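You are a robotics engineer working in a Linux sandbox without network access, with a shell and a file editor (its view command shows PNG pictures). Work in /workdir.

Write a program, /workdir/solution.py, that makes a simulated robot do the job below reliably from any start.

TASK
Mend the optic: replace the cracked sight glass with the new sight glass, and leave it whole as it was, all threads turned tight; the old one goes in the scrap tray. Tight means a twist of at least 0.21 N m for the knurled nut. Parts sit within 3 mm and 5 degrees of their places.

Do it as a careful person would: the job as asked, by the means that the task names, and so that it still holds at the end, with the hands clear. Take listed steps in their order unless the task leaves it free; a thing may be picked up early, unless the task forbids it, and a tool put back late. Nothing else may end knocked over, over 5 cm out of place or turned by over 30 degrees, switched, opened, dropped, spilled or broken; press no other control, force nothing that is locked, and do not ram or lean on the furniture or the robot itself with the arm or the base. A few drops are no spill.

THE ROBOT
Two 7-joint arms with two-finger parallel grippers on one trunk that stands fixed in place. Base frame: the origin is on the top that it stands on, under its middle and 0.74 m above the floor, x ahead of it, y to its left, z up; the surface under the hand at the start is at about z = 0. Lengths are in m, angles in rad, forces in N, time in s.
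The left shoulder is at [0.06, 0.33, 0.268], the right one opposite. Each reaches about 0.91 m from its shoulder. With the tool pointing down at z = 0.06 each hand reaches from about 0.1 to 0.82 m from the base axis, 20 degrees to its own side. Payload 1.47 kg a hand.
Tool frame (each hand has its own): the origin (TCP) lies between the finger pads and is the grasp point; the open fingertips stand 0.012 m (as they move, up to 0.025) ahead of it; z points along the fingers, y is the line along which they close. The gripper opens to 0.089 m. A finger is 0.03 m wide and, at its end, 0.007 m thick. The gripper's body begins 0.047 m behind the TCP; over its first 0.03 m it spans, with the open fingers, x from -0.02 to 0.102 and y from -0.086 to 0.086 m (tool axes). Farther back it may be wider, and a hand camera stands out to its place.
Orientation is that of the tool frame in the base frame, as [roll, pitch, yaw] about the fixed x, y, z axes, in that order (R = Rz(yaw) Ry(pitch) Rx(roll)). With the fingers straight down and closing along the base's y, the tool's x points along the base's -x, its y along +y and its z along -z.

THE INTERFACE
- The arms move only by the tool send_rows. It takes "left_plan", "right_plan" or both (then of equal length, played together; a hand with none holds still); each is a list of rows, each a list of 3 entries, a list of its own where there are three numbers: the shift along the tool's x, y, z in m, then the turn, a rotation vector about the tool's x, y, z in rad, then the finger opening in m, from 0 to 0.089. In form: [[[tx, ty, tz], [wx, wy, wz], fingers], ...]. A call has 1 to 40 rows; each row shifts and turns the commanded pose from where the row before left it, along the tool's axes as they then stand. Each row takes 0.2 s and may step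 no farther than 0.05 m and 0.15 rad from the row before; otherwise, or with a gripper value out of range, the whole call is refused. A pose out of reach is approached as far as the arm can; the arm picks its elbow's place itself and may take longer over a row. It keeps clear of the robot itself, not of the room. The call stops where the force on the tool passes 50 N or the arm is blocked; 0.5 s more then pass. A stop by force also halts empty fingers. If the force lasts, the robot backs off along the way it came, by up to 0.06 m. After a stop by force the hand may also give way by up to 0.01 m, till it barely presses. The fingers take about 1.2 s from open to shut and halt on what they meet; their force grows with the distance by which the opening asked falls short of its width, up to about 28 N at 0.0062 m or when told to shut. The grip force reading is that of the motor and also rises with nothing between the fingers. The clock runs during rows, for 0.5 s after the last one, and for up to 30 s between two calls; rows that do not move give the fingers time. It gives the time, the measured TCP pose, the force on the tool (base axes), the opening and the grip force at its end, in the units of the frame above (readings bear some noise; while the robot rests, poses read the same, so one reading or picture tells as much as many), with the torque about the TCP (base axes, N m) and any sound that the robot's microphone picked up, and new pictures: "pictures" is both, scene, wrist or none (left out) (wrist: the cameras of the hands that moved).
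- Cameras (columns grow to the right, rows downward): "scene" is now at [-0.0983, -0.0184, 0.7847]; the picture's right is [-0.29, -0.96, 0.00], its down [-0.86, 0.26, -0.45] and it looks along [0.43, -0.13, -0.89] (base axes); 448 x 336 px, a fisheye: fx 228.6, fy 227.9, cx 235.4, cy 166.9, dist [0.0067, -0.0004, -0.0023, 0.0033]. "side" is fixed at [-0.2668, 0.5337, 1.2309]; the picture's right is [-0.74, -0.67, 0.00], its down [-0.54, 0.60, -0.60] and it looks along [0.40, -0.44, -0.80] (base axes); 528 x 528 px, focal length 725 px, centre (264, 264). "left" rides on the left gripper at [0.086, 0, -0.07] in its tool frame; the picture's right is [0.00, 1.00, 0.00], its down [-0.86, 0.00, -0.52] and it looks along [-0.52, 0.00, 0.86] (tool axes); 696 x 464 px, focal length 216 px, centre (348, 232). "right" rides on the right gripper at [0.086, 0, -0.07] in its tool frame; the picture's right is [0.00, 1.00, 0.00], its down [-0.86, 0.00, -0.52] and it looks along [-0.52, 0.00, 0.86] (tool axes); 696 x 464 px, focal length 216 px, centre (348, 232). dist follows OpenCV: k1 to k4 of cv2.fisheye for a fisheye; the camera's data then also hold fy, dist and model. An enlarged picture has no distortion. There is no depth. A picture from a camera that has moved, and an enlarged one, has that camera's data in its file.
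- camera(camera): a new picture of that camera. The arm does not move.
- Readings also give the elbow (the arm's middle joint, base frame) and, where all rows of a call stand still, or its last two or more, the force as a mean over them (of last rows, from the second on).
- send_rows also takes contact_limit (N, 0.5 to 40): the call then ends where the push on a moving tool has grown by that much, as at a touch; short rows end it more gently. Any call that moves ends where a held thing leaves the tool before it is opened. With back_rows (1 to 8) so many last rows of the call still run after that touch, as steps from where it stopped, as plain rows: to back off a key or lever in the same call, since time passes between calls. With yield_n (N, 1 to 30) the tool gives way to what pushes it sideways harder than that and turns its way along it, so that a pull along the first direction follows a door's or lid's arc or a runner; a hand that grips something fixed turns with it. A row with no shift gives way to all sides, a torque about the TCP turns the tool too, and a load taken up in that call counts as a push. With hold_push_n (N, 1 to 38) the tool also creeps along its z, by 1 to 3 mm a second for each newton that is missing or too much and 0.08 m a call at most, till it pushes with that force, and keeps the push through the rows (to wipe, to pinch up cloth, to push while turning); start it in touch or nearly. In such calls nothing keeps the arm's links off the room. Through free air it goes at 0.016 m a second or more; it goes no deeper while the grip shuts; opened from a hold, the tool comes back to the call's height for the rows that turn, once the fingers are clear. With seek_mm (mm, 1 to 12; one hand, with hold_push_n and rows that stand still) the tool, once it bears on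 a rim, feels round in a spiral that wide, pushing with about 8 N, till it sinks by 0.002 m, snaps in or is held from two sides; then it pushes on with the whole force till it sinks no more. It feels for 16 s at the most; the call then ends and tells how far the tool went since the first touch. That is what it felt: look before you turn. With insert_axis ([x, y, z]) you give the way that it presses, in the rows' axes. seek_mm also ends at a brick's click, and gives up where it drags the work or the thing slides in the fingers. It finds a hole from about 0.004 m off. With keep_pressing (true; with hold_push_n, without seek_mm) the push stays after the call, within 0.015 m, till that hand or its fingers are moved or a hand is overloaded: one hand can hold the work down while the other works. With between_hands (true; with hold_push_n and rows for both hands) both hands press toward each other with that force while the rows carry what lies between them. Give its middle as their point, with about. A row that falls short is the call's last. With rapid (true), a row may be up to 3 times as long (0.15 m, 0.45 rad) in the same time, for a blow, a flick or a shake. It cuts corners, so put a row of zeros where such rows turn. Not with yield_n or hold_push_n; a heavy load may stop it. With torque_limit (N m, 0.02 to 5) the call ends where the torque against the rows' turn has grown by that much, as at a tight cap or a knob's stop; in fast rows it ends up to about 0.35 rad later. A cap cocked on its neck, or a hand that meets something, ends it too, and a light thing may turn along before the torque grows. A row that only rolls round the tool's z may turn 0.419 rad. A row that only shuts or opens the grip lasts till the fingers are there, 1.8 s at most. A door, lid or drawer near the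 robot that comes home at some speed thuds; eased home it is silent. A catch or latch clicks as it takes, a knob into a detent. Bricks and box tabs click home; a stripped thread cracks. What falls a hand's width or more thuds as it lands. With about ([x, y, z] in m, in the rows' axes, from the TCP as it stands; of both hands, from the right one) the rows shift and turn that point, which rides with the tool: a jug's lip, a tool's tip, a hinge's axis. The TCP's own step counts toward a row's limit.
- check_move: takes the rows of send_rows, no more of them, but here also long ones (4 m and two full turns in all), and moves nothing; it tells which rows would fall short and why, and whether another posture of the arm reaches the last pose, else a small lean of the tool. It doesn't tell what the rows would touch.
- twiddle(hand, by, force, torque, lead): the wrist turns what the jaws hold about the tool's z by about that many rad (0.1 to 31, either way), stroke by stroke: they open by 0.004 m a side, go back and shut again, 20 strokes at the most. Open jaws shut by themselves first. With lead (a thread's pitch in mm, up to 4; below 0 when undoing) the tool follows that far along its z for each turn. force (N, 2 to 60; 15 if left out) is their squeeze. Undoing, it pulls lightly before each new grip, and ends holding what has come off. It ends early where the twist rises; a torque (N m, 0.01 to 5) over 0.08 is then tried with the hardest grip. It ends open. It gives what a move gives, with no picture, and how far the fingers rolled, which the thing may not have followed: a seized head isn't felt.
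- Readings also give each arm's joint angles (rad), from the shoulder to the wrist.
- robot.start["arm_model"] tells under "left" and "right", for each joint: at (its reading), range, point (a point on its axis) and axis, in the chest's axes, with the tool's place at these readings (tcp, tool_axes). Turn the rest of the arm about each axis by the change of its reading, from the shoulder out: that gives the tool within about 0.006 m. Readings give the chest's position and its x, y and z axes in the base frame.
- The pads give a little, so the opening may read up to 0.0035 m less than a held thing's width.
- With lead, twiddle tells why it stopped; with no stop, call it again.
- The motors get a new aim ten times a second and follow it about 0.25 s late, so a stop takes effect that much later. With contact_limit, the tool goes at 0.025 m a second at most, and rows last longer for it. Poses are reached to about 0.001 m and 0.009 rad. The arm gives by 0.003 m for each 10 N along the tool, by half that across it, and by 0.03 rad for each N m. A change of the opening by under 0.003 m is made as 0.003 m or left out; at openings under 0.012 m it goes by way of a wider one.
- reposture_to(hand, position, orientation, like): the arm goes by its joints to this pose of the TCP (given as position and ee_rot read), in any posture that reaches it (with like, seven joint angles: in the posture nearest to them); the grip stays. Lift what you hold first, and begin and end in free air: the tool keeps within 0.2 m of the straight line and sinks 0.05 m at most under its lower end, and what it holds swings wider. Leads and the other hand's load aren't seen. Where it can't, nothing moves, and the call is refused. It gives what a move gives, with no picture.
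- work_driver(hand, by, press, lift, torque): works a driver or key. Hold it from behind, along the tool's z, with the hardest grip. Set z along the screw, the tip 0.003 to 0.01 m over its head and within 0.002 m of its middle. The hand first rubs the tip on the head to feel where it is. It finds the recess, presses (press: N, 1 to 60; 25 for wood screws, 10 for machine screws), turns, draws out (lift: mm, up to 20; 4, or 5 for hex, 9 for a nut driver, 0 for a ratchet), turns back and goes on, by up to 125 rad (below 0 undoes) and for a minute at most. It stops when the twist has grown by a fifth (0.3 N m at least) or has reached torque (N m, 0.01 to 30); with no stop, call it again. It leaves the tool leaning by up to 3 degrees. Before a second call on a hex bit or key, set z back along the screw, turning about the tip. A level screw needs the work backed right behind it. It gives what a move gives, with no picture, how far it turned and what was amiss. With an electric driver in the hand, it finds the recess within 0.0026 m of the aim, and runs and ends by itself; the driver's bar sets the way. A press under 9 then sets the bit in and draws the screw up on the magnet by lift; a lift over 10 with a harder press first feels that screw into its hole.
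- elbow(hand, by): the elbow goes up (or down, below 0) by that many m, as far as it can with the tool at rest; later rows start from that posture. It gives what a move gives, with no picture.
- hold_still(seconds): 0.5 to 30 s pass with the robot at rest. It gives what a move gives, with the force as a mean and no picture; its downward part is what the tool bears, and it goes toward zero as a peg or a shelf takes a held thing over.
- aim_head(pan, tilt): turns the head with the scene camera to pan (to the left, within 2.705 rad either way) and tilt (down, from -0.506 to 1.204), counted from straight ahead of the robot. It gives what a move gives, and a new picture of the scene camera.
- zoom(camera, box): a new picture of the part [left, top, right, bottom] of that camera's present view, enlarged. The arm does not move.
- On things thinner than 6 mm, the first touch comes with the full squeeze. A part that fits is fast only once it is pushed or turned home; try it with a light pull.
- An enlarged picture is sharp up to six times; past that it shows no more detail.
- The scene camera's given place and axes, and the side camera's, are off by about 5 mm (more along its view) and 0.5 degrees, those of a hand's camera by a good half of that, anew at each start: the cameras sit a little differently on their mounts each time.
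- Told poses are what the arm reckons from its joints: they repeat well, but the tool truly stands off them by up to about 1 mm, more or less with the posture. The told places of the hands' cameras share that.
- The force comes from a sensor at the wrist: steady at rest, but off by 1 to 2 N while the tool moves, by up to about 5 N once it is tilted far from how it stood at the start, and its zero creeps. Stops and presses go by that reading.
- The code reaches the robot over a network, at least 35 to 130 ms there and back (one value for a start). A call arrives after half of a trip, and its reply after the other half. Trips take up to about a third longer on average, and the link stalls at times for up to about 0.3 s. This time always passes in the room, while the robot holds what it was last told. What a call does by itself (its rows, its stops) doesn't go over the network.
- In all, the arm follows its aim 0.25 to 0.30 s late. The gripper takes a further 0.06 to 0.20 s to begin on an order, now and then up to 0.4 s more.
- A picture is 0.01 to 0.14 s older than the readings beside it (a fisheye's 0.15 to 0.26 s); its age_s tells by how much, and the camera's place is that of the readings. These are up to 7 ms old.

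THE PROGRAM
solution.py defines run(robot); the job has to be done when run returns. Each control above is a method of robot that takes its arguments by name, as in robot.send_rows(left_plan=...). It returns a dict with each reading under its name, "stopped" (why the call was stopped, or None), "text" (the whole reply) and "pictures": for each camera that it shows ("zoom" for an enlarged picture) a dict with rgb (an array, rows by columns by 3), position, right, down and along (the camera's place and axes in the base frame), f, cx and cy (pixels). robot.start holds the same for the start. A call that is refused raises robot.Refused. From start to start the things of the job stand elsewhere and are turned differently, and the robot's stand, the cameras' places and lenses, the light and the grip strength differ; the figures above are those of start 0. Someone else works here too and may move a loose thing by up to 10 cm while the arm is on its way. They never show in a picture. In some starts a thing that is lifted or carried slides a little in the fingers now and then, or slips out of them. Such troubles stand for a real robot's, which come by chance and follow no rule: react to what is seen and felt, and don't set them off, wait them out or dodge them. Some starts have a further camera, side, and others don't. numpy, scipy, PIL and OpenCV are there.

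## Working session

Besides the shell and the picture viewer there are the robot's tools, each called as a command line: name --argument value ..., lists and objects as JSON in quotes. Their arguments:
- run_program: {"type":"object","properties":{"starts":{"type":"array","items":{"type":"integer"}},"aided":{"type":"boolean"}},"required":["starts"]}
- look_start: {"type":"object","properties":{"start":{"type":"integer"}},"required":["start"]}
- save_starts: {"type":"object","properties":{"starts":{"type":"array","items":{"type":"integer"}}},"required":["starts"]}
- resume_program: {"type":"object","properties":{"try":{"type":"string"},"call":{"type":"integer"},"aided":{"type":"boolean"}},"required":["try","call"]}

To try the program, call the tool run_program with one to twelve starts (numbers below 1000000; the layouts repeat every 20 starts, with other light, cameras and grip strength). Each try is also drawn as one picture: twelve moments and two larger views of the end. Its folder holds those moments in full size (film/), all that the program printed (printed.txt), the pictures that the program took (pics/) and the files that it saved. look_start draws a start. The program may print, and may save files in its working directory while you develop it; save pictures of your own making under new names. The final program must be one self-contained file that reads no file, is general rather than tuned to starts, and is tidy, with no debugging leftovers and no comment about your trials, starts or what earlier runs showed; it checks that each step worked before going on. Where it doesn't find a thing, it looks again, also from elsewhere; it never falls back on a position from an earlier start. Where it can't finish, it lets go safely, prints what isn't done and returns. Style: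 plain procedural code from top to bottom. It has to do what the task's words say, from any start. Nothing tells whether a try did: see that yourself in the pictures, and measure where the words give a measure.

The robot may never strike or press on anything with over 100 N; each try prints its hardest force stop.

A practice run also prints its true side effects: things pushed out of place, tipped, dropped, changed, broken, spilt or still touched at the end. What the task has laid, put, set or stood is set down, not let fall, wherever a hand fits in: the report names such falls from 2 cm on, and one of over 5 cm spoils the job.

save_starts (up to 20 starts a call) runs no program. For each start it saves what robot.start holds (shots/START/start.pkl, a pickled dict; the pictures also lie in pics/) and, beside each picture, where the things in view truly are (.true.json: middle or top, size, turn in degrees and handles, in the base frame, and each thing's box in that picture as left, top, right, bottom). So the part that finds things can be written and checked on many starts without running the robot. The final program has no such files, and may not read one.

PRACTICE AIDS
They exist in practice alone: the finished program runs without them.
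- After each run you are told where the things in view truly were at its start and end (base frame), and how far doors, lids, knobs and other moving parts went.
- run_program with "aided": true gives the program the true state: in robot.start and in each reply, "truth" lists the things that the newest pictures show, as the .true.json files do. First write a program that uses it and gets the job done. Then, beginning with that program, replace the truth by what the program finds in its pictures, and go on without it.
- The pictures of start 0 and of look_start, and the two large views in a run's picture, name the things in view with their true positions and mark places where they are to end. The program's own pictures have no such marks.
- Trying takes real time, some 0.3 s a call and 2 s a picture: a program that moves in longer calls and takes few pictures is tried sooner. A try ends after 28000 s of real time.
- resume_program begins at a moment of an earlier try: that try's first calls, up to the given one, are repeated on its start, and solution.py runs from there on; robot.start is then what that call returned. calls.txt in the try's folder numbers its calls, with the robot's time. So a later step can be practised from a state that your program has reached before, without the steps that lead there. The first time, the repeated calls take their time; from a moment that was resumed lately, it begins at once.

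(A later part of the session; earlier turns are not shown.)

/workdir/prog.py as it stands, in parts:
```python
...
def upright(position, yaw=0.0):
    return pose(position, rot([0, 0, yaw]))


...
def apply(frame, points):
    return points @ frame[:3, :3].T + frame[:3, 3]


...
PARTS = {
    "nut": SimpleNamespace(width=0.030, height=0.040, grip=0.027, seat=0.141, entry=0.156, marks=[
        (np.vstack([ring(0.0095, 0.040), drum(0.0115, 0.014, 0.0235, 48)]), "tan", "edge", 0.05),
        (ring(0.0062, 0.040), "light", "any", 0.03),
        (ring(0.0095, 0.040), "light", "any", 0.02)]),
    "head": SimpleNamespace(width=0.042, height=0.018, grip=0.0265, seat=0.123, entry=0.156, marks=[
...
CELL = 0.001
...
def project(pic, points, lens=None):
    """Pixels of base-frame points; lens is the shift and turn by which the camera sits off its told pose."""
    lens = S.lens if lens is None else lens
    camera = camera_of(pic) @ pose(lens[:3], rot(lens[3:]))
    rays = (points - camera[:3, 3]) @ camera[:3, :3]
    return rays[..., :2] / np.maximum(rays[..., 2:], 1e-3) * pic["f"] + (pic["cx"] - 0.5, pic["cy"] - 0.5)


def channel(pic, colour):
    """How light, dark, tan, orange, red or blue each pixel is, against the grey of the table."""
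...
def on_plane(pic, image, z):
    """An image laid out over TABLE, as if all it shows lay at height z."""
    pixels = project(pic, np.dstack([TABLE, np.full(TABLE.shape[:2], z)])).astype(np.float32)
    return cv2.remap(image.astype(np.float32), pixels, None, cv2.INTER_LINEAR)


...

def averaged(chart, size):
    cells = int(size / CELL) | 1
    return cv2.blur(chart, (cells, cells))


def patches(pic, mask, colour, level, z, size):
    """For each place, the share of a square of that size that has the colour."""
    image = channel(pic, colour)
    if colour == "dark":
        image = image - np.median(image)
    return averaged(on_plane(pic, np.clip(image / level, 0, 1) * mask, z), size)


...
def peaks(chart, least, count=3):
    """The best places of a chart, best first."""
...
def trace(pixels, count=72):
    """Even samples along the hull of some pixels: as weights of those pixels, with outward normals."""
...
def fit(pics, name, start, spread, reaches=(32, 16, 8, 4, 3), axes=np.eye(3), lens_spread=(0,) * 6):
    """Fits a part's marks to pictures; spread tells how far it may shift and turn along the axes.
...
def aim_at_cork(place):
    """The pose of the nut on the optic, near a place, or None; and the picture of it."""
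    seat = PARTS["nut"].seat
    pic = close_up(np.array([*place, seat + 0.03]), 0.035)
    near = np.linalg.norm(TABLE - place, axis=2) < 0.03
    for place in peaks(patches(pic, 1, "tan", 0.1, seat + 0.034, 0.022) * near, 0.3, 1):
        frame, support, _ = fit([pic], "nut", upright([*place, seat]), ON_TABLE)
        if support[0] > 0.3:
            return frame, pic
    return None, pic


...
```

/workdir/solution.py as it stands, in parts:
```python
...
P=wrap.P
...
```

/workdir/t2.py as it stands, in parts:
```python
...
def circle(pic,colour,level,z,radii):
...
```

run_program --starts '[40,41,42,43,44,45,48,56,57,58,59,53]' --aided true

```text
start 40: the program ran to its end; ended at 31 s after 21 calls; force stops 0; side effects: none; picture: runs/012_start40/film.png
truly, at the start (base frame, m): new sight glass middle [0.255, -0.089, 0.019], turned 91.0 degrees; top seal middle [0.305, 0.07, 0.116], turned -90.0 degrees; optic head middle [0.305, 0.07, 0.132], turned -90.0 degrees; knurled nut middle [0.305, 0.07, 0.16], turned -90.0 degrees; cork middle [0.305, 0.07, 0.168], turned -90.0 degrees; cracked sight glass middle [0.305, 0.07, 0.095], turned -90.0 degrees; optic scrap top [0.28, -0.231, 0.004], turned 153.0 degrees; leaflet middle [0.484, 0.187, 0.133], turned -83.0 degrees; scrap tray middle [0.28, -0.231, 0.015], turned 153.0 degrees
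truly, at the end (base frame, m): new sight glass middle [0.255, -0.089, 0.019], turned 91.0 degrees; top seal middle [0.305, 0.07, 0.116], turned -90.0 degrees; optic head middle [0.305, 0.07, 0.132], turned -90.0 degrees; knurled nut middle [0.305, 0.07, 0.16], turned -90.0 degrees; cork middle [0.305, 0.07, 0.168], turned -90.0 degrees; cracked sight glass middle [0.305, 0.07, 0.095], turned -90.0 degrees; optic scrap top [0.28, -0.231, 0.004], turned 153.0 degrees; leaflet middle [0.484, 0.187, 0.133], turned -83.0 degrees; scrap tray middle [0.28, -0.231, 0.015], turned 153.0 degrees
EXC Mishap('the cork was not seen well enough')
calls 21 t 31.0

start 41: the program ran to its end; ended at 30 s after 21 calls; force stops 0; side effects: none; picture: runs/012_start41/film.png
truly, at the start (base frame, m): new sight glass middle [0.357, 0.032, 0.019], turned -107.0 degrees; top seal middle [0.255, 0.12, 0.116], turned -90.0 degrees; optic head middle [0.255, 0.12, 0.132], turned -90.0 degrees; knurled nut middle [0.255, 0.12, 0.16], turned -90.0 degrees; cork middle [0.255, 0.12, 0.168], turned -90.0 degrees; cracked sight glass middle [0.255, 0.12, 0.095], turned -90.0 degrees; optic scrap top [0.284, -0.099, 0.004], turned -94.0 degrees; leaflet middle [0.517, 0.065, 0.133], turned -87.0 degrees
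truly, at the end (base frame, m): new sight glass middle [0.357, 0.032, 0.019], turned -107.0 degrees; top seal middle [0.255, 0.12, 0.116], turned -90.0 degrees; optic head middle [0.255, 0.12, 0.132], turned -90.0 degrees; knurled nut middle [0.255, 0.12, 0.16], turned -90.0 degrees; cork middle [0.255, 0.12, 0.168], turned -90.0 degrees; cracked sight glass middle [0.255, 0.12, 0.095], turned -90.0 degrees; optic scrap top [0.284, -0.099, 0.004], turned -94.0 degrees; leaflet middle [0.517, 0.065, 0.133], turned -87.0 degrees; scrap tray middle [0.284, -0.099, 0.015], turned -94.0 degrees
EXC Mishap('the cork was not seen well enough')
calls 21 t 29.4

start 42: the program ran to its end; ended at 43 s after 31 calls; force stops 0; side effects: none; picture: runs/012_start42/film.png
truly, at the start (base frame, m): new sight glass middle [0.257, 0.063, 0.019], turned -4.0 degrees; top seal middle [0.255, 0.22, 0.116], turned -90.0 degrees; optic head middle [0.255, 0.22, 0.132], turned -90.0 degrees; knurled nut middle [0.255, 0.22, 0.16], turned -90.0 degrees; cork middle [0.255, 0.22, 0.168], turned -90.0 degrees; cracked sight glass middle [0.255, 0.22, 0.095], turned -90.0 degrees; optic scrap top [0.156, -0.059, 0.004], turned -53.0 degrees; leaflet middle [0.447, 0.214, 0.133], turned -84.0 degrees; scrap tray middle [0.156, -0.059, 0.015], turned -53.0 degrees
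truly, at the end (base frame, m): new sight glass middle [0.257, 0.063, 0.019], turned -4.0 degrees; top seal middle [0.255, 0.22, 0.116], turned -90.0 degrees; optic head middle [0.255, 0.22, 0.132], turned -90.0 degrees; knurled nut middle [0.255, 0.22, 0.16], turned -90.0 degrees; cork middle [0.255, 0.22, 0.168], turned -90.0 degrees; cracked sight glass middle [0.255, 0.22, 0.095], turned -90.0 degrees; optic scrap top [0.156, -0.059, 0.004], turned -53.0 degrees; leaflet middle [0.447, 0.214, 0.133], turned -84.0 degrees; scrap tray middle [0.156, -0.059, 0.015], turned -53.0 degrees
EXC Mishap('the cork was not seen well enough')
calls 31 t 43.3

start 43: the program ran to its end; ended at 42 s after 28 calls; force stops 0; side effects: none; picture: runs/012_start43/film.png
truly, at the start (base frame, m): new sight glass middle [0.352, 0.068, 0.019], turned -107.0 degrees; top seal middle [0.305, 0.22, 0.116], turned -90.0 degrees; optic head middle [0.305, 0.22, 0.132], turned -90.0 degrees; knurled nut middle [0.305, 0.22, 0.16], turned -90.0 degrees; cork middle [0.305, 0.22, 0.168], turned -90.0 degrees; cracked sight glass middle [0.305, 0.22, 0.095], turned -90.0 degrees; optic scrap top [0.319, -0.071, 0.004], turned 3.0 degrees; scrap tray middle [0.319, -0.071, 0.015], turned 3.0 degrees; leaflet middle [0.562, 0.195, 0.133], turned -77.0 degrees; clamp bar middle [0.385, 0.66, 0.004], turned -97.0 degrees
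truly, at the end (base frame, m): new sight glass middle [0.352, 0.068, 0.019], turned -107.0 degrees; top seal middle [0.305, 0.22, 0.116], turned -90.0 degrees; optic head middle [0.305, 0.22, 0.132], turned -90.0 degrees; knurled nut middle [0.305, 0.22, 0.16], turned -90.0 degrees; cork middle [0.305, 0.22, 0.168], turned -90.0 degrees; cracked sight glass middle [0.305, 0.22, 0.095], turned -90.0 degrees; optic scrap top [0.319, -0.071, 0.004], turned 3.0 degrees; leaflet middle [0.562, 0.195, 0.133], turned -77.0 degrees; scrap tray middle [0.319, -0.071, 0.015], turned 3.0 degrees
EXC Mishap('the cork was not seen well enough')
calls 28 t 41.5

start 44: the program ran to its end; ended at 42 s after 29 calls; force stops 0; side effects: none; picture: runs/012_start44/film.png
truly, at the start (base frame, m): new sight glass middle [0.215, 0.198, 0.019], turned 83.0 degrees; top seal middle [0.305, 0.22, 0.116], turned -90.0 degrees; optic head middle [0.305, 0.22, 0.132], turned -90.0 degrees; knurled nut middle [0.305, 0.22, 0.16], turned -90.0 degrees; cork middle [0.305, 0.22, 0.168], turned -90.0 degrees; cracked sight glass middle [0.305, 0.22, 0.095], turned -90.0 degrees; optic scrap top [0.229, -0.071, 0.004], turned -39.0 degrees; leaflet middle [0.583, 0.087, 0.133], turned -85.0 degrees; clamp bar middle [0.385, 0.66, 0.004], turned -97.0 degrees; scrap tray middle [0.229, -0.071, 0.015], turned -39.0 degrees
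truly, at the end (base frame, m): new sight glass middle [0.215, 0.198, 0.019], turned 83.0 degrees; top seal middle [0.305, 0.22, 0.116], turned -90.0 degrees; optic head middle [0.305, 0.22, 0.132], turned -90.0 degrees; knurled nut middle [0.305, 0.22, 0.16], turned -90.0 degrees; cork middle [0.305, 0.22, 0.168], turned -90.0 degrees; cracked sight glass middle [0.305, 0.22, 0.095], turned -90.0 degrees; optic scrap top [0.229, -0.071, 0.004], turned -39.0 degrees; leaflet middle [0.583, 0.087, 0.133], turned -85.0 degrees; scrap tray middle [0.229, -0.071, 0.015], turned -39.0 degrees
EXC Mishap('the cork was not seen well enough')
calls 29 t 42.4

start 45: the program ran to its end; ended at 32 s after 22 calls; force stops 0; side effects: none; picture: runs/012_start45/film.png
truly, at the start (base frame, m): new sight glass middle [0.094, 0.148, 0.019], turned 41.0 degrees; top seal middle [0.205, 0.12, 0.116], turned -90.0 degrees; optic head middle [0.205, 0.12, 0.132], turned -90.0 degrees; knurled nut middle [0.205, 0.12, 0.16], turned -90.0 degrees; cork middle [0.205, 0.12, 0.168], turned -90.0 degrees; cracked sight glass middle [0.205, 0.12, 0.095], turned -90.0 degrees; optic scrap top [0.117, -0.179, 0.004], turned -156.0 degrees; leaflet middle [0.427, 0.075, 0.133], turned -102.0 degrees
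truly, at the end (base frame, m): new sight glass middle [0.094, 0.148, 0.019], turned 41.0 degrees; top seal middle [0.205, 0.12, 0.116], turned -90.0 degrees; optic head middle [0.205, 0.12, 0.132], turned -90.0 degrees; knurled nut middle [0.205, 0.12, 0.16], turned -90.0 degrees; cork middle [0.205, 0.12, 0.168], turned -90.0 degrees; cracked sight glass middle [0.205, 0.12, 0.095], turned -90.0 degrees; optic scrap top [0.117, -0.179, 0.004], turned -156.0 degrees; leaflet middle [0.427, 0.075, 0.133], turned -102.0 degrees; scrap tray middle [0.117, -0.179, 0.015], turned -156.0 degrees
EXC Mishap('the cork was not seen well enough')
calls 22 t 31.8

start 48: the program ran to its end; ended at 34 s after 21 calls; force stops 0; side effects: none; picture: runs/012_start48/film.png
truly, at the start (base frame, m): new sight glass middle [0.348, 0.171, 0.019], turned -169.0 degrees; top seal middle [0.255, 0.17, 0.116], turned -90.0 degrees; optic head middle [0.255, 0.17, 0.132], turned -90.0 degrees; knurled nut middle [0.255, 0.17, 0.16], turned -90.0 degrees; cork middle [0.255, 0.17, 0.168], turned -90.0 degrees; cracked sight glass middle [0.255, 0.17, 0.095], turned -90.0 degrees; optic scrap top [0.202, 0.0, 0.004], turned -80.0 degrees; leaflet middle [0.513, 0.276, 0.133], turned -98.0 degrees; scrap tray middle [0.202, 0.0, 0.015], turned -80.0 degrees
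truly, at the end (base frame, m): new sight glass middle [0.348, 0.171, 0.019], turned -169.0 degrees; top seal middle [0.255, 0.17, 0.116], turned -90.0 degrees; optic head middle [0.255, 0.17, 0.132], turned -90.0 degrees; knurled nut middle [0.255, 0.17, 0.16], turned -90.0 degrees; cork middle [0.255, 0.17, 0.168], turned -90.0 degrees; cracked sight glass middle [0.255, 0.17, 0.095], turned -90.0 degrees; optic scrap top [0.202, 0.0, 0.004], turned -80.0 degrees; scrap tray middle [0.202, 0.0, 0.015], turned -80.0 degrees; leaflet middle [0.513, 0.276, 0.133], turned -98.0 degrees
EXC Mishap('the cork was not seen well enough')
calls 21 t 34.4

start 56: the program ran to its end; ended at 29 s after 21 calls; force stops 0; side effects: none; picture: runs/012_start56/film.png
truly, at the start (base frame, m): new sight glass middle [0.429, 0.161, 0.019], turned 28.0 degrees; top seal middle [0.305, 0.17, 0.116], turned -90.0 degrees; optic head middle [0.305, 0.17, 0.132], turned -90.0 degrees; knurled nut middle [0.305, 0.17, 0.16], turned -90.0 degrees; cork middle [0.305, 0.17, 0.168], turned -90.0 degrees; cracked sight glass middle [0.305, 0.17, 0.095], turned -90.0 degrees; optic scrap top [0.144, 0.051, 0.004], turned -105.0 degrees; leaflet middle [0.595, 0.152, 0.133], turned -97.0 degrees
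truly, at the end (base frame, m): new sight glass middle [0.429, 0.161, 0.019], turned 28.0 degrees; top seal middle [0.305, 0.17, 0.116], turned -90.0 degrees; optic head middle [0.305, 0.17, 0.132], turned -90.0 degrees; knurled nut middle [0.305, 0.17, 0.16], turned -90.0 degrees; cork middle [0.305, 0.17, 0.168], turned -90.0 degrees; cracked sight glass middle [0.305, 0.17, 0.095], turned -90.0 degrees; optic scrap top [0.144, 0.051, 0.004], turned -105.0 degrees; scrap tray middle [0.144, 0.051, 0.015], turned -105.0 degrees; leaflet middle [0.595, 0.152, 0.133], turned -97.0 degrees
EXC Mishap('the cork was not seen well enough')
calls 21 t 28.8

start 57: the program ran to its end; ended at 39 s after 24 calls; force stops 0; side effects: none; picture: runs/012_start57/film.png
truly, at the start (base frame, m): new sight glass middle [0.397, 0.154, 0.019], turned 69.0 degrees; top seal middle [0.305, 0.22, 0.116], turned -90.0 degrees; optic head middle [0.305, 0.22, 0.132], turned -90.0 degrees; knurled nut middle [0.305, 0.22, 0.16], turned -90.0 degrees; cork middle [0.305, 0.22, 0.168], turned -90.0 degrees; cracked sight glass middle [0.305, 0.22, 0.095], turned -90.0 degrees; optic scrap top [0.267, -0.001, 0.004], turned -91.0 degrees; clamp bar middle [0.385, 0.66, 0.004], turned -97.0 degrees
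truly, at the end (base frame, m): new sight glass middle [0.397, 0.154, 0.019], turned 69.0 degrees; top seal middle [0.305, 0.22, 0.116], turned -90.0 degrees; optic head middle [0.305, 0.22, 0.132], turned -90.0 degrees; knurled nut middle [0.305, 0.22, 0.16], turned -90.0 degrees; cork middle [0.305, 0.22, 0.168], turned -90.0 degrees; cracked sight glass middle [0.305, 0.22, 0.095], turned -90.0 degrees; optic scrap top [0.267, -0.001, 0.004], turned -91.0 degrees; scrap tray middle [0.267, -0.001, 0.015], turned -91.0 degrees; leaflet middle [0.568, 0.141, 0.133], turned -82.0 degrees
EXC Mishap('the cork was not seen well enough')
calls 24 t 39.3

start 58: the program ran to its end; ended at 36 s after 21 calls; force stops 0; side effects: none; picture: runs/012_start58/film.png
truly, at the start (base frame, m): new sight glass middle [0.106, 0.075, 0.019], turned 106.0 degrees; top seal middle [0.205, 0.17, 0.116], turned -90.0 degrees; optic head middle [0.205, 0.17, 0.132], turned -90.0 degrees; knurled nut middle [0.205, 0.17, 0.16], turned -90.0 degrees; cork middle [0.205, 0.17, 0.168], turned -90.0 degrees; cracked sight glass middle [0.205, 0.17, 0.095], turned -90.0 degrees; optic scrap top [0.175, -0.182, 0.004], turned -61.0 degrees; leaflet middle [0.48, 0.206, 0.133], turned -79.0 degrees; clamp bar middle [0.285, 0.61, 0.004], turned -97.0 degrees
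truly, at the end (base frame, m): new sight glass middle [0.106, 0.075, 0.019], turned 106.0 degrees; top seal middle [0.205, 0.17, 0.116], turned -90.0 degrees; optic head middle [0.205, 0.17, 0.132], turned -90.0 degrees; knurled nut middle [0.205, 0.17, 0.16], turned -90.0 degrees; cork middle [0.205, 0.17, 0.168], turned -90.0 degrees; cracked sight glass middle [0.205, 0.17, 0.095], turned -90.0 degrees; optic scrap top [0.175, -0.182, 0.004], turned -61.0 degrees; leaflet middle [0.48, 0.206, 0.133], turned -79.0 degrees; scrap tray middle [0.175, -0.182, 0.015], turned -61.0 degrees
EXC Mishap('the cork was not seen well enough')
calls 21 t 35.4

start 59: the program ran to its end; ended at 29 s after 21 calls; force stops 0; side effects: none; picture: runs/012_start59/film.png
truly, at the start (base frame, m): new sight glass middle [0.232, -0.067, 0.019], turned -126.0 degrees; top seal middle [0.205, 0.07, 0.116], turned -90.0 degrees; optic head middle [0.205, 0.07, 0.132], turned -90.0 degrees; knurled nut middle [0.205, 0.07, 0.16], turned -90.0 degrees; cork middle [0.205, 0.07, 0.168], turned -90.0 degrees; cracked sight glass middle [0.205, 0.07, 0.095], turned -90.0 degrees; optic scrap top [0.239, -0.285, 0.004], turned -90.0 degrees; leaflet middle [0.447, -0.024, 0.133], turned -98.0 degrees
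truly, at the end (base frame, m): new sight glass middle [0.232, -0.067, 0.019], turned -126.0 degrees; top seal middle [0.205, 0.07, 0.116], turned -90.0 degrees; optic head middle [0.205, 0.07, 0.132], turned -90.0 degrees; knurled nut middle [0.205, 0.07, 0.16], turned -90.0 degrees; cork middle [0.205, 0.07, 0.168], turned -90.0 degrees; cracked sight glass middle [0.205, 0.07, 0.095], turned -90.0 degrees; optic scrap top [0.239, -0.285, 0.004], turned -90.0 degrees; leaflet middle [0.447, -0.024, 0.133], turned -98.0 degrees; scrap tray middle [0.239, -0.285, 0.015], turned -90.0 degrees
EXC Mishap('the cork was not seen well enough')
calls 21 t 28.8

start 53: the program ran to its end; ended at 30 s after 21 calls; force stops 0; side effects: none; picture: runs/012_start53/film.png
truly, at the start (base frame, m): new sight glass middle [0.188, 0.162, 0.019], turned -131.0 degrees; top seal middle [0.255, 0.07, 0.116], turned -90.0 degrees; optic head middle [0.255, 0.07, 0.132], turned -90.0 degrees; knurled nut middle [0.255, 0.07, 0.16], turned -90.0 degrees; cork middle [0.255, 0.07, 0.168], turned -90.0 degrees; cracked sight glass middle [0.255, 0.07, 0.095], turned -90.0 degrees; optic scrap top [0.235, -0.177, 0.004], turned -130.0 degrees; leaflet middle [0.527, 0.184, 0.133], turned -78.0 degrees; scrap tray middle [0.235, -0.177, 0.015], turned -130.0 degrees
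truly, at the end (base frame, m): new sight glass middle [0.188, 0.162, 0.019], turned -131.0 degrees; top seal middle [0.255, 0.07, 0.116], turned -90.0 degrees; optic head middle [0.255, 0.07, 0.132], turned -90.0 degrees; knurled nut middle [0.255, 0.07, 0.16], turned -90.0 degrees; cork middle [0.255, 0.07, 0.168], turned -90.0 degrees; cracked sight glass middle [0.255, 0.07, 0.095], turned -90.0 degrees; optic scrap top [0.235, -0.177, 0.004], turned -130.0 degrees; leaflet middle [0.527, 0.184, 0.133], turned -78.0 degrees; scrap tray middle [0.235, -0.177, 0.015], turned -130.0 degrees
EXC Mishap('the cork was not seen well enough')
calls 21 t 29.7
```

```bash
cd /workdir; cut -c1-220 runs/012_start40/log.txt | head -50; grep -h -A3 "> spot_" runs/012_*/log.txt | grep -E "= spot|truth" | paste - - | cut -c1-170
```

```text
> take_up_stations
  #1 t=2 send0  p=[ 370.7  126.9  408.7] yaw=0.00 lean=[ 0. -0.] F=[0.0, 0.1, 0.0] Tz=0.0 w=88.9 g=0.0  
  #2 t=5 repo0  p=[ 370.7  126.8  408.7] yaw=0.00 lean=[ 0. -0.] F=[-0.1, 0.0, 0.0] Tz=0.0 w=88.9 g=0.0  
     joints [0.998, -0.347, -0.323, 1.848, -0.108, 1.623, -2.454] [-1.183, -0.086, -0.164, 1.492, -0.012, 1.731, -2.19]
  #3 t=7 send5  p=[ 370.6  127.1  430.2] yaw=0.00 lean=[ 0.1 -0. ] F=[0.1, 0.0, 0.0] Tz=0.01 w=88.9 g=0.0  
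  #4 t=8 repo0  p=[ 329.9  149.8  419.9] yaw=0.00 lean=[ 0.1 -0.1] F=[0.1, 0.1, 0.1] Tz=0.01 w=88.9 g=0.0  
     joints [1.093, -0.506, -0.337, 1.927, -0.162, 1.691, -2.367] [-1.183, -0.084, -0.164, 1.491, -0.014, 1.733, -2.19]
> survey
  #5 t=10 send4  p=[ 270.   100.3  400.3] yaw=0.00 lean=[ 0.1 -0. ] F=[0.1, 0.0, 0.1] Tz=0.01 w=88.9 g=0.0  
>> spot_leaflet 
    = spot_leaflet at=[ 388.  173.    0.] yaw=8.0 lean=[ 0.  0.]
    truth ([0.484, 0.187, 0.133], -83.0)
>> spot_tray 
    = spot_tray at=[ 280. -236.    0.] yaw=-26.6 lean=[ 0. -0.]
    truth ([0.28, -0.231, 0.015], 153.0)
    peaks [((0.306, 0.068), 0.61)] max 0.6070302
    fit#7 nut at=[ 303.2   69.8  141. ] yaw=0.0 lean=[ 0.  0.] d=[ 6.2 -1.2  0. ] sup=[  93  100  100] err=[-1.8 -0.2 -0. ] (tilt 0 yaw -90.0) 
> calibrate
  #8 t=14 send5  p=[ 334.5  109.6  279.7] yaw=-0.00 lean=[-0.1  0.2] F=[-0.1, -0.2, -0.1] Tz=0.01 w=88.9 g=0.1  
    fit#9 nut at=[ 303.2   69.4  141. ] yaw=0.0 lean=[ 0.  0.] d=[ 2.2 -1.6  0. ] sup=[  90  100   99] err=[-1.8 -0.6 -0. ] (tilt 0 yaw -90.0) 
  #10 t=16 send4  p=[ 283.2   28.9  280.6] yaw=-0.00 lean=[-0.1  0.2] F=[0.2, 0.0, 0.1] Tz=0.01 w=88.9 g=0.0  
    fit#11 nut at=[ 288.3   64.7  141. ] yaw=0.0 lean=[ 0.  0.] d=[-2.7 -2.3  0. ] sup=[  4   8  42] err=[-16.7  -5.3  -0. ] (tilt 0 yaw -90.0) 
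  #12 t=19 send12  p=[ 304.4   69.3  279.7] yaw=1.50 lean=[ 0.2 -0.1] F=[-0.1, -0.2, 0.0] Tz=0.01 w=88.9 g=0.1  
    fit#13 nut at=[ 303.7   56.5  141. ] yaw=0.0 lean=[ 0.  0.] d=[-0.3 -2.5  0. ] sup=[  6   7  38] err=[ -1.3 -13.5  -0. ] (tilt 0 yaw -90.0) 
  #14 t=23 send12  p=[ 304.7   69.   280. ] yaw=3.00 lean=[-0. -0.] F=[-0.2, -0.1, 0.2] Tz=0.0 w=88.9 g=0.1  
    fit#15 nut at=[ 309.5   69.7  141. ] yaw=0.0 lean=[ 0.  0.] d=[-5.5 -0.3  0. ] sup=[ 36  32  25] err=[ 4.5 -0.3 -0. ] (tilt 0 yaw -90.0) 
  #16 t=24 send3  p=[ 302.8   70.   214.7] yaw=3.00 lean=[ 0.   0.1] F=[0.0, -0.2, 0.2] Tz=0.01 w=88.9 g=0.1  
    fit#17 nut at=[ 321.8   67.6  141. ] yaw=0.0 lean=[ 0.  0.] d=[ 5.8 -2.4  0. ] sup=[  6   0  57] err=[16.8 -2.4 -0. ] (tilt 0 yaw -90.0) 
  #18 t=28 send12  p=[ 303.9   68.7  214.8] yaw=1.50 lean=[ 0.2 -0.1] F=[0.0, -0.1, 0.1] Tz=0.02 w=88.9 g=0.1  
    fit#19 nut at=[ 304.4   65.   141. ] yaw=0.0 lean=[ 0.  0.] d=[-0.6  7.   0. ] sup=[ 39  21  17] err=[-0.6 -5.  -0. ] (tilt 0 yaw -90.0) 
  #20 t=31 send12  p=[ 304.6   70.2  215.3] yaw=0.00 lean=[ 0.1 -0.3] F=[-0.1, -0.2, -0.1] Tz=0.01 w=88.9 g=0.0  
    fit#21 nut at=[ 286.4   70.1  141. ] yaw=0.0 lean=[ 0.  0.] d=[-5.6  0.1  0. ] sup=[  8   0  51] err=[-18.6   0.1  -0. ] (tilt 0 yaw -90.0) 
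!!! MISHAP in calibrate the cork was not seen well enough
Traceback (most recent call last):
  File "/workdir/wrap.py", line 87, in start
    try: (body or P.run)(r)
         ~~~~~~~~~~~~~~~^^^
  File "solution.py", line 9, in body
    P.take_up_stations(); P.survey(); P.calibrate(); P.search("new glass")
                                      ~~~~~~~~~~~^^
  File "/workdir/wrap.py", line 70, in g
    try: out=f(*a,**kw)
             ~^^^^^^^^^
  File "/workdir/prog.py", line 572, in calibrate
    raise Mishap("the cork was not seen well enough")
prog.Mishap: the cork was not seen well enough

END 21 31.0 cpu 3.501454003
    = spot_leaflet at=[ 388.  173.    0.] yaw=8.0 lean=[ 0.  0.]	    truth ([0.484, 0.187, 0.133], -83.0)
    = spot_tray at=[ 280. -236.    0.] yaw=-26.6 lean=[ 0. -0.]	    truth ([0.28, -0.231, 0.015], 153.0)
    = spot_leaflet at=[ 418.   62.    0.] yaw=3.0 lean=[ 0.  0.]	    truth ([0.517, 0.065, 0.133], -87.0)
    = spot_tray at=[ 282. -101.    0.] yaw=86.2 lean=[ 0.  0.]	    truth ([0.284, -0.099, 0.015], -94.0)
    = spot_leaflet at=[ 349.  204.    0.] yaw=6.0 lean=[ 0.  0.]	    truth ([0.447, 0.214, 0.133], -84.0)
    = spot_tray at=[155. -59.   0.] yaw=-53.1 lean=[ 0. -0.]	    truth ([0.156, -0.059, 0.015], -53.0)
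    = spot_leaflet at=[ 469.  174.    0.] yaw=13.0 lean=[ 0.  0.]	    truth ([0.562, 0.195, 0.133], -77.0)
    = spot_tray at=[321. -73.   0.] yaw=2.7 lean=[ 0.  0.]	    truth ([0.319, -0.071, 0.015], 3.0)
    = spot_leaflet at=[ 496.   76.    0.] yaw=6.0 lean=[ 0.  0.]	    truth ([0.583, 0.087, 0.133], -85.0)
    = spot_tray at=[236. -74.   0.] yaw=-38.3 lean=[ 0. -0.]	    truth ([0.229, -0.071, 0.015], -39.0)
    = spot_leaflet at=[ 332.   95.    0.] yaw=-12.0 lean=[ 0. -0.]	    truth ([0.427, 0.075, 0.133], -102.0)
    = spot_tray at=[ 117. -181.    0.] yaw=24.5 lean=[ 0.  0.]	    truth None
    = spot_leaflet at=[ 415.  288.    0.] yaw=-8.0 lean=[ 0. -0.]	    truth ([0.513, 0.276, 0.133], -98.0)
    = spot_tray at=[200.  -5.   0.] yaw=279.9 lean=[ 0. -0.]	    truth ([0.202, 0.0, 0.015], -80.0)
    = spot_leaflet at=[ 436.  161.    0.] yaw=12.0 lean=[ 0.  0.]	    truth ([0.527, 0.184, 0.133], -78.0)
    = spot_tray at=[ 239. -174.    0.] yaw=50.3 lean=[ 0.  0.]	    truth ([0.235, -0.177, 0.015], -130.0)
    = spot_leaflet at=[ 498.  165.    0.] yaw=-7.0 lean=[ 0. -0.]	    truth ([0.595, 0.152, 0.133], -97.0)
    = spot_tray at=[ 143.   50.    0.] yaw=75.2 lean=[ 0.  0.]	    truth ([0.144, 0.051, 0.015], -105.0)
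    = spot_leaflet at=[ 471.  132.    0.] yaw=7.0 lean=[ 0.  0.]	    truth ([0.568, 0.141, 0.133], -82.0)
    = spot_tray at=[ 266.    3.    0.] yaw=270.0 lean=[ 0. -0.]	    truth ([0.267, -0.001, 0.015], -91.0)
    = spot_leaflet at=[ 386.  191.    0.] yaw=11.0 lean=[ 0.  0.]	    truth ([0.48, 0.206, 0.133], -79.0)
    = spot_tray at=[ 173. -183.    0.] yaw=-60.8 lean=[ 0. -0.]	    truth None
    = spot_leaflet at=[349. -18.   0.] yaw=-8.0 lean=[ 0. -0.]	    truth ([0.447, -0.024, 0.133], -98.0)
    = spot_tray at=[ 237. -292.    0.] yaw=270.0 lean=[ 0. -0.]	    truth None
```

```bash
cd /workdir; ls runs/012_start40/pics | head -8; cat runs/012_start40/pics/011_zoom.json; cat > off.py <<'E'
# offline helpers
import json,glob,pickle,cv2,numpy as np,prog as P
np.set_printoptions(precision=1,suppress=True,linewidth=250,sign=' ')
S=P.S
def fits(run): return pickle.load(open(f'{run}/fits.pkl','rb'))
def pic(run,cam):
    f=glob.glob(f"{run}/pics/{cam['n']:03d}_*.png"); f=[x for x in f if 'zoom' in x or 'left' in x][0]
    return dict(cam,rgb=cv2.imread(f)[...,::-1].copy())
def setup(F):
    S.white=F['white']; S.lens=F['lens']; S.where=dict(F['where']); S.held=F['held']; S.tool=F['tool']
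def draw(p,name,frame,col=(0,255,0),im=None):
    im=p['rgb'].copy() if im is None else im
    for m in P.PARTS[name].marks:
        uv=P.project(p,P.apply(frame,m[0])); mix,_=P.trace(uv)
        for q in mix@uv: cv2.circle(im,(int(round(q[0])),int(round(q[1]))),1,col,-1)
    return im
def sheet(ims,path='v/a.png',cols=3,scale=0.66):
    L=[cv2.resize(i,None,fx=scale,fy=scale,interpolation=cv2.INTER_AREA) for i in ims]
    while len(L)%cols: L.append(0*L[0])
    cv2.imwrite(path,np.vstack([np.hstack(L[i:i+cols]) for i in range(0,len(L),cols)])[...,::-1])
def show(run,ns,path='v/a.png',cols=3,scale=0.66):
    ims=[]
    for F in fits(run):
        if F['n'][-1] in ns and len(F['n'])==1:
            setup(F); im=draw(pic(run,F['cams'][0]),F['name'],F['out'][0]); cv2.putText(im,str(F['n'][0]),(5,25),0,0.9,(255,255,0),2); ims.append(im)
    sheet(ims,path,cols,scale)
if __name__=='__main__':
    import sys
    show(sys.argv[1],[int(a) for a in sys.argv[2:]])
E
python3 - <<'E'
import re
s=open('/workdir/prog.py').read()
s=s.replace('''def averaged(chart, size):
    cells = int(size / CELL) | 1
    return cv2.blur(chart, (cells, cells))


def patches(pic, mask, colour, level, z, size):
    """For each place, the share of a square of that size that has the colour."""
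    image = channel(pic, colour)
    if colour == "dark":
        image = image - np.median(image)
    return averaged(on_plane(pic, np.clip(image / level, 0, 1) * mask, z), size)
''','''def patches(pic, mask, colour, level, z, size):
    """For each place, how much of the colour there is round it, within about that size."""
    image = channel(pic, colour)
    if colour == "dark":
        image = image - np.median(image)
    return cv2.GaussianBlur(on_plane(pic, np.clip(image / level, 0, 1) * mask, z), (0, 0), 0.35 * size / CELL)
''')
s=s.replace('patches(pic, 1, "tan", 0.1, seat + 0.034, 0.022) * near, 0.3, 1)','patches(pic, 1, "tan", 0.1, seat + 0.030, 0.028) * near, 0.2, 1)')
open('/workdir/prog.py','w').write(s)
E
cat > t3.py <<'E'
from off import *
for run in sorted(glob.glob('runs/012_*')):
    out=[]
    for F in fits(run):
        setup(F); p=pic(run,F['cams'][0]); A=np.array(F['truth']['centre'][:2])
        near=np.linalg.norm(P.TABLE-A,axis=2)<0.03
        ch=P.patches(p,1,'tan',0.1,0.171,0.028)*near
        q=P.peaks(ch,0,1)[0]
        fr,su,_=P.fit([p],'nut',P.upright([*q,0.141]),P.ON_TABLE)
        out.append(f"{np.linalg.norm(q-fr[:2,3])*1000:.1f}/{ch.max():.1f}/{su[0]*100:.0f}")
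    print(run,*out)
E
python3 t3.py
```

```text
000_left.json
000_left.png
000_right.json
000_right.png
000_scene.json
000_scene.png
000_side.json
000_side.png
{"position": [0.2478, 0.1099, 0.3502], "right": [0.0002, 1.0, 0.0035], "down": [0.8573, -0.002, 0.5148], "along": [0.5148, 0.0028, -0.8573], "f": 1201.8, "cx": 615.1, "cy": 532.0, "age_s": 0.042}Traceback (most recent call last):
  File "/workdir/t3.py", line 5, in <module>
    setup(F); p=pic(run,F['cams'][0]); A=np.array(F['truth']['centre'][:2])
                ~~~^^^^^^^^^^^^^^^^^^
  File "/workdir/off.py", line 7, in pic
    f=glob.glob(f"{run}/pics/{cam['n']:03d}_*.png"); f=[x for x in f if 'zoom' in x or 'left' in x][0]
                                                       ~~~~~~~~~~~~~~~~~~~~~~~~~~~~~~~~~~~~~~~~~~~~^^^
IndexError: list index out of range
```

```bash
cd /workdir; python3 - <<'E'
s=open('off.py').read()
a=s.index('def pic(');b=s.index('def setup')
s=s[:a]+'''_idx={}
def pic(run,cam):
    if run not in _idx: _idx[run]=[(f,json.load(open(f))) for f in sorted(glob.glob(f"{run}/pics/*.json")) if 'true' not in f and ('zoom' in f or 'left' in f)]
    f=min(_idx[run],key=lambda e:abs(e[1]['cx']-cam['cx'])+abs(e[1]['cy']-cam['cy'])+abs(e[1]['f']-cam['f'])+1000*np.abs(np.subtract(e[1]['position'],cam['position'])).sum()+1e-3*abs(int(e[0].split('/')[-1][:3])-cam['n']))[0]
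    return dict(cam,rgb=cv2.imread(f[:-4]+'png')[...,::-1].copy())
'''+s[b:]
open('off.py','w').write(s)
E
python3 t3.py; df -h /workdir | tail -1; python3 -c "
from off import *
F=fits('runs/012_start40')[1]; print(F['cams'])"
```

```text
runs/012_start40 5.4/0.6/93 2.1/0.5/29 5.7/0.6/82 2.1/0.6/32 2.6/0.5/36 3.6/0.6/36 4.1/0.6/38 3.3/0.6/21
runs/012_start41 5.2/0.5/93 2.1/0.5/32 3.6/0.6/31 2.2/0.6/35 3.0/0.5/28 3.1/0.6/40 2.9/0.6/36 2.3/0.6/32
/dev/vda        252G  2.0G   80G   3% /
[{'position': array([ 0.2,  0.1,  0.4]), 'right': array([ 0.,  1.,  0.]), 'down': array([ 0.9, -0. ,  0.5]), 'along': array([ 0.5,  0. , -0.9]), 'f': 1201.8, 'cx': 615.1, 'cy': 532.0, 'n': 9}]Traceback (most recent call last):
  File "/workdir/t3.py", line 8, in <module>
    q=P.peaks(ch,0,1)[0]
      ~~~~~~~~~~~~~~~^^^
IndexError: list index out of range
```

```bash
cd /workdir; ls runs/012_start40/pics | grep png | tr '\n' ' '; grep -h '"f"' runs/012_start40/pics/*zoom.json | cut -c1-45,130-; echo; python3 -c "
from off import *
for F in fits('runs/012_start40'): c=F['cams'][0]; print(c['n'],c['position']*1000,c['f'],c['cx'],c['cy'])"; python3 off.py runs/012_start40 7 9 11 13 15 21
```

```text
000_left.png 000_right.png 000_scene.png 000_side.png 007_left.png 008_zoom.png 011_zoom.png 013_zoom.png 016_zoom.png 018_zoom.png 020_zoom.png 023_zoom.png 026_zoom.png {"position": [0.183, 0.101, 0.4702], "right":0.856], "f": 1294.6, "cx": 481.2, "cy": 432.1, "age_s": 0.048}
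{"position": [0.2478, 0.1099, 0.3502], "right, -0.8573], "f": 1201.8, "cx": 615.1, "cy": 532.0, "age_s": 0.042}
{"position": [0.1967, 0.0295, 0.3505], "right1, -0.8573], "f": 1293.4, "cx": 96.8, "cy": 244.6, "age_s": 0.026}
{"position": [0.2972, -0.0162, 0.3498], "righ133, -0.8574], "f": 1294.6, "cx": 337.8, "cy": 352.3, "age_s": 0.046}
{"position": [0.3896, 0.0567, 0.3501], "right, 0.0733, -0.8558], "f": 1294.6, "cx": 351.6, "cy": 346.9, "age_s": 0.046}
{"position": [0.3877, 0.0582, 0.2854], "right 0.0733, -0.8556], "f": 938.0, "cx": 346.5, "cy": 136.6, "age_s": 0.052}
{"position": [0.297, -0.0167, 0.2848], "right145, -0.8566], "f": 943.9, "cx": 342.1, "cy": 127.9, "age_s": 0.042}
{"position": [0.2174, 0.0704, 0.2852], "right024, -0.8556], "f": 937.4, "cx": 349.5, "cy": 144.2, "age_s": 0.042}

7 [ 183.   101.   470.2] 1294.6 481.2 432.1
9 [ 247.8  109.9  350.2] 1201.8 615.1 532.0
11 [ 196.7   29.5  350.5] 1293.4 96.8 244.6
13 [297.2 -16.2 349.8] 1294.6 337.8 352.3
15 [ 389.6   56.7  350.1] 1294.6 351.6 346.9
17 [ 387.7   58.2  285.4] 938.0 346.5 136.6
19 [297.  -16.7 284.8] 943.9 342.1 127.9
21 [ 217.4   70.4  285.2] 937.4 349.5 144.2
```

View /workdir/v/a.png

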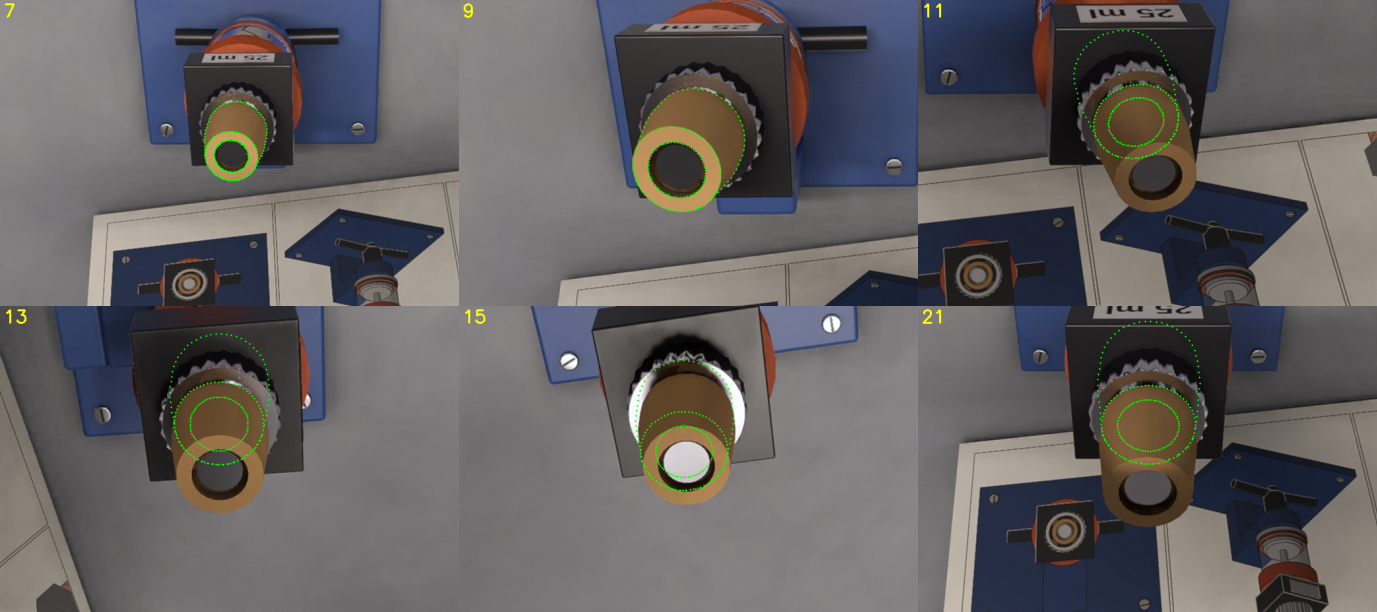

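```bash
cd /workdir; cat > t3.py <<'E'
from off import *
ims=[]
run='runs/012_start40'
for F in fits(run)[1:7]:
    setup(F); p=pic(run,F['cams'][0]); A=np.array([.305,.07])
    near=np.linalg.norm(P.TABLE-A,axis=2)<0.03
    ch=P.patches(p,1,'tan',0.1,0.171,0.028)*near
    q=P.peaks(ch,0,1)[0]
    fr,su,_=P.fit([p],'nut',P.upright([*q,0.141]),P.ON_TABLE)
    print((q-A)*1000,(fr[:2,3]-A)*1000,su)
    t=(np.clip(P.channel(p,'tan')/0.2,0,1)*255).astype(np.uint8)
    im=draw(p,'nut',P.upright([*q,0.141]),(255,0,0),np.dstack([t]*3)); ims.append(draw(p,'nut',fr,im=im))
sheet(ims,scale=0.5)
E
python3 t3.py
```

```text
[-6.  3.] [-4.2  2. ] [ 0.3  0.3  0.2]
[-7. -2.] [-1.9  0.6] [ 0.8  1.   0.9]
[-1. -7.] [-0.2 -5. ] [ 0.3  0.3  0.3]
[ 7. -1.] [ 4.5 -0.3] [ 0.4  0.3  0.3]
[ 7. -1.] [ 3.4 -0.6] [ 0.4  0.4  0.2]
[-1. -8.] [-0.6 -3.9] [ 0.4  0.4  0.2]
```

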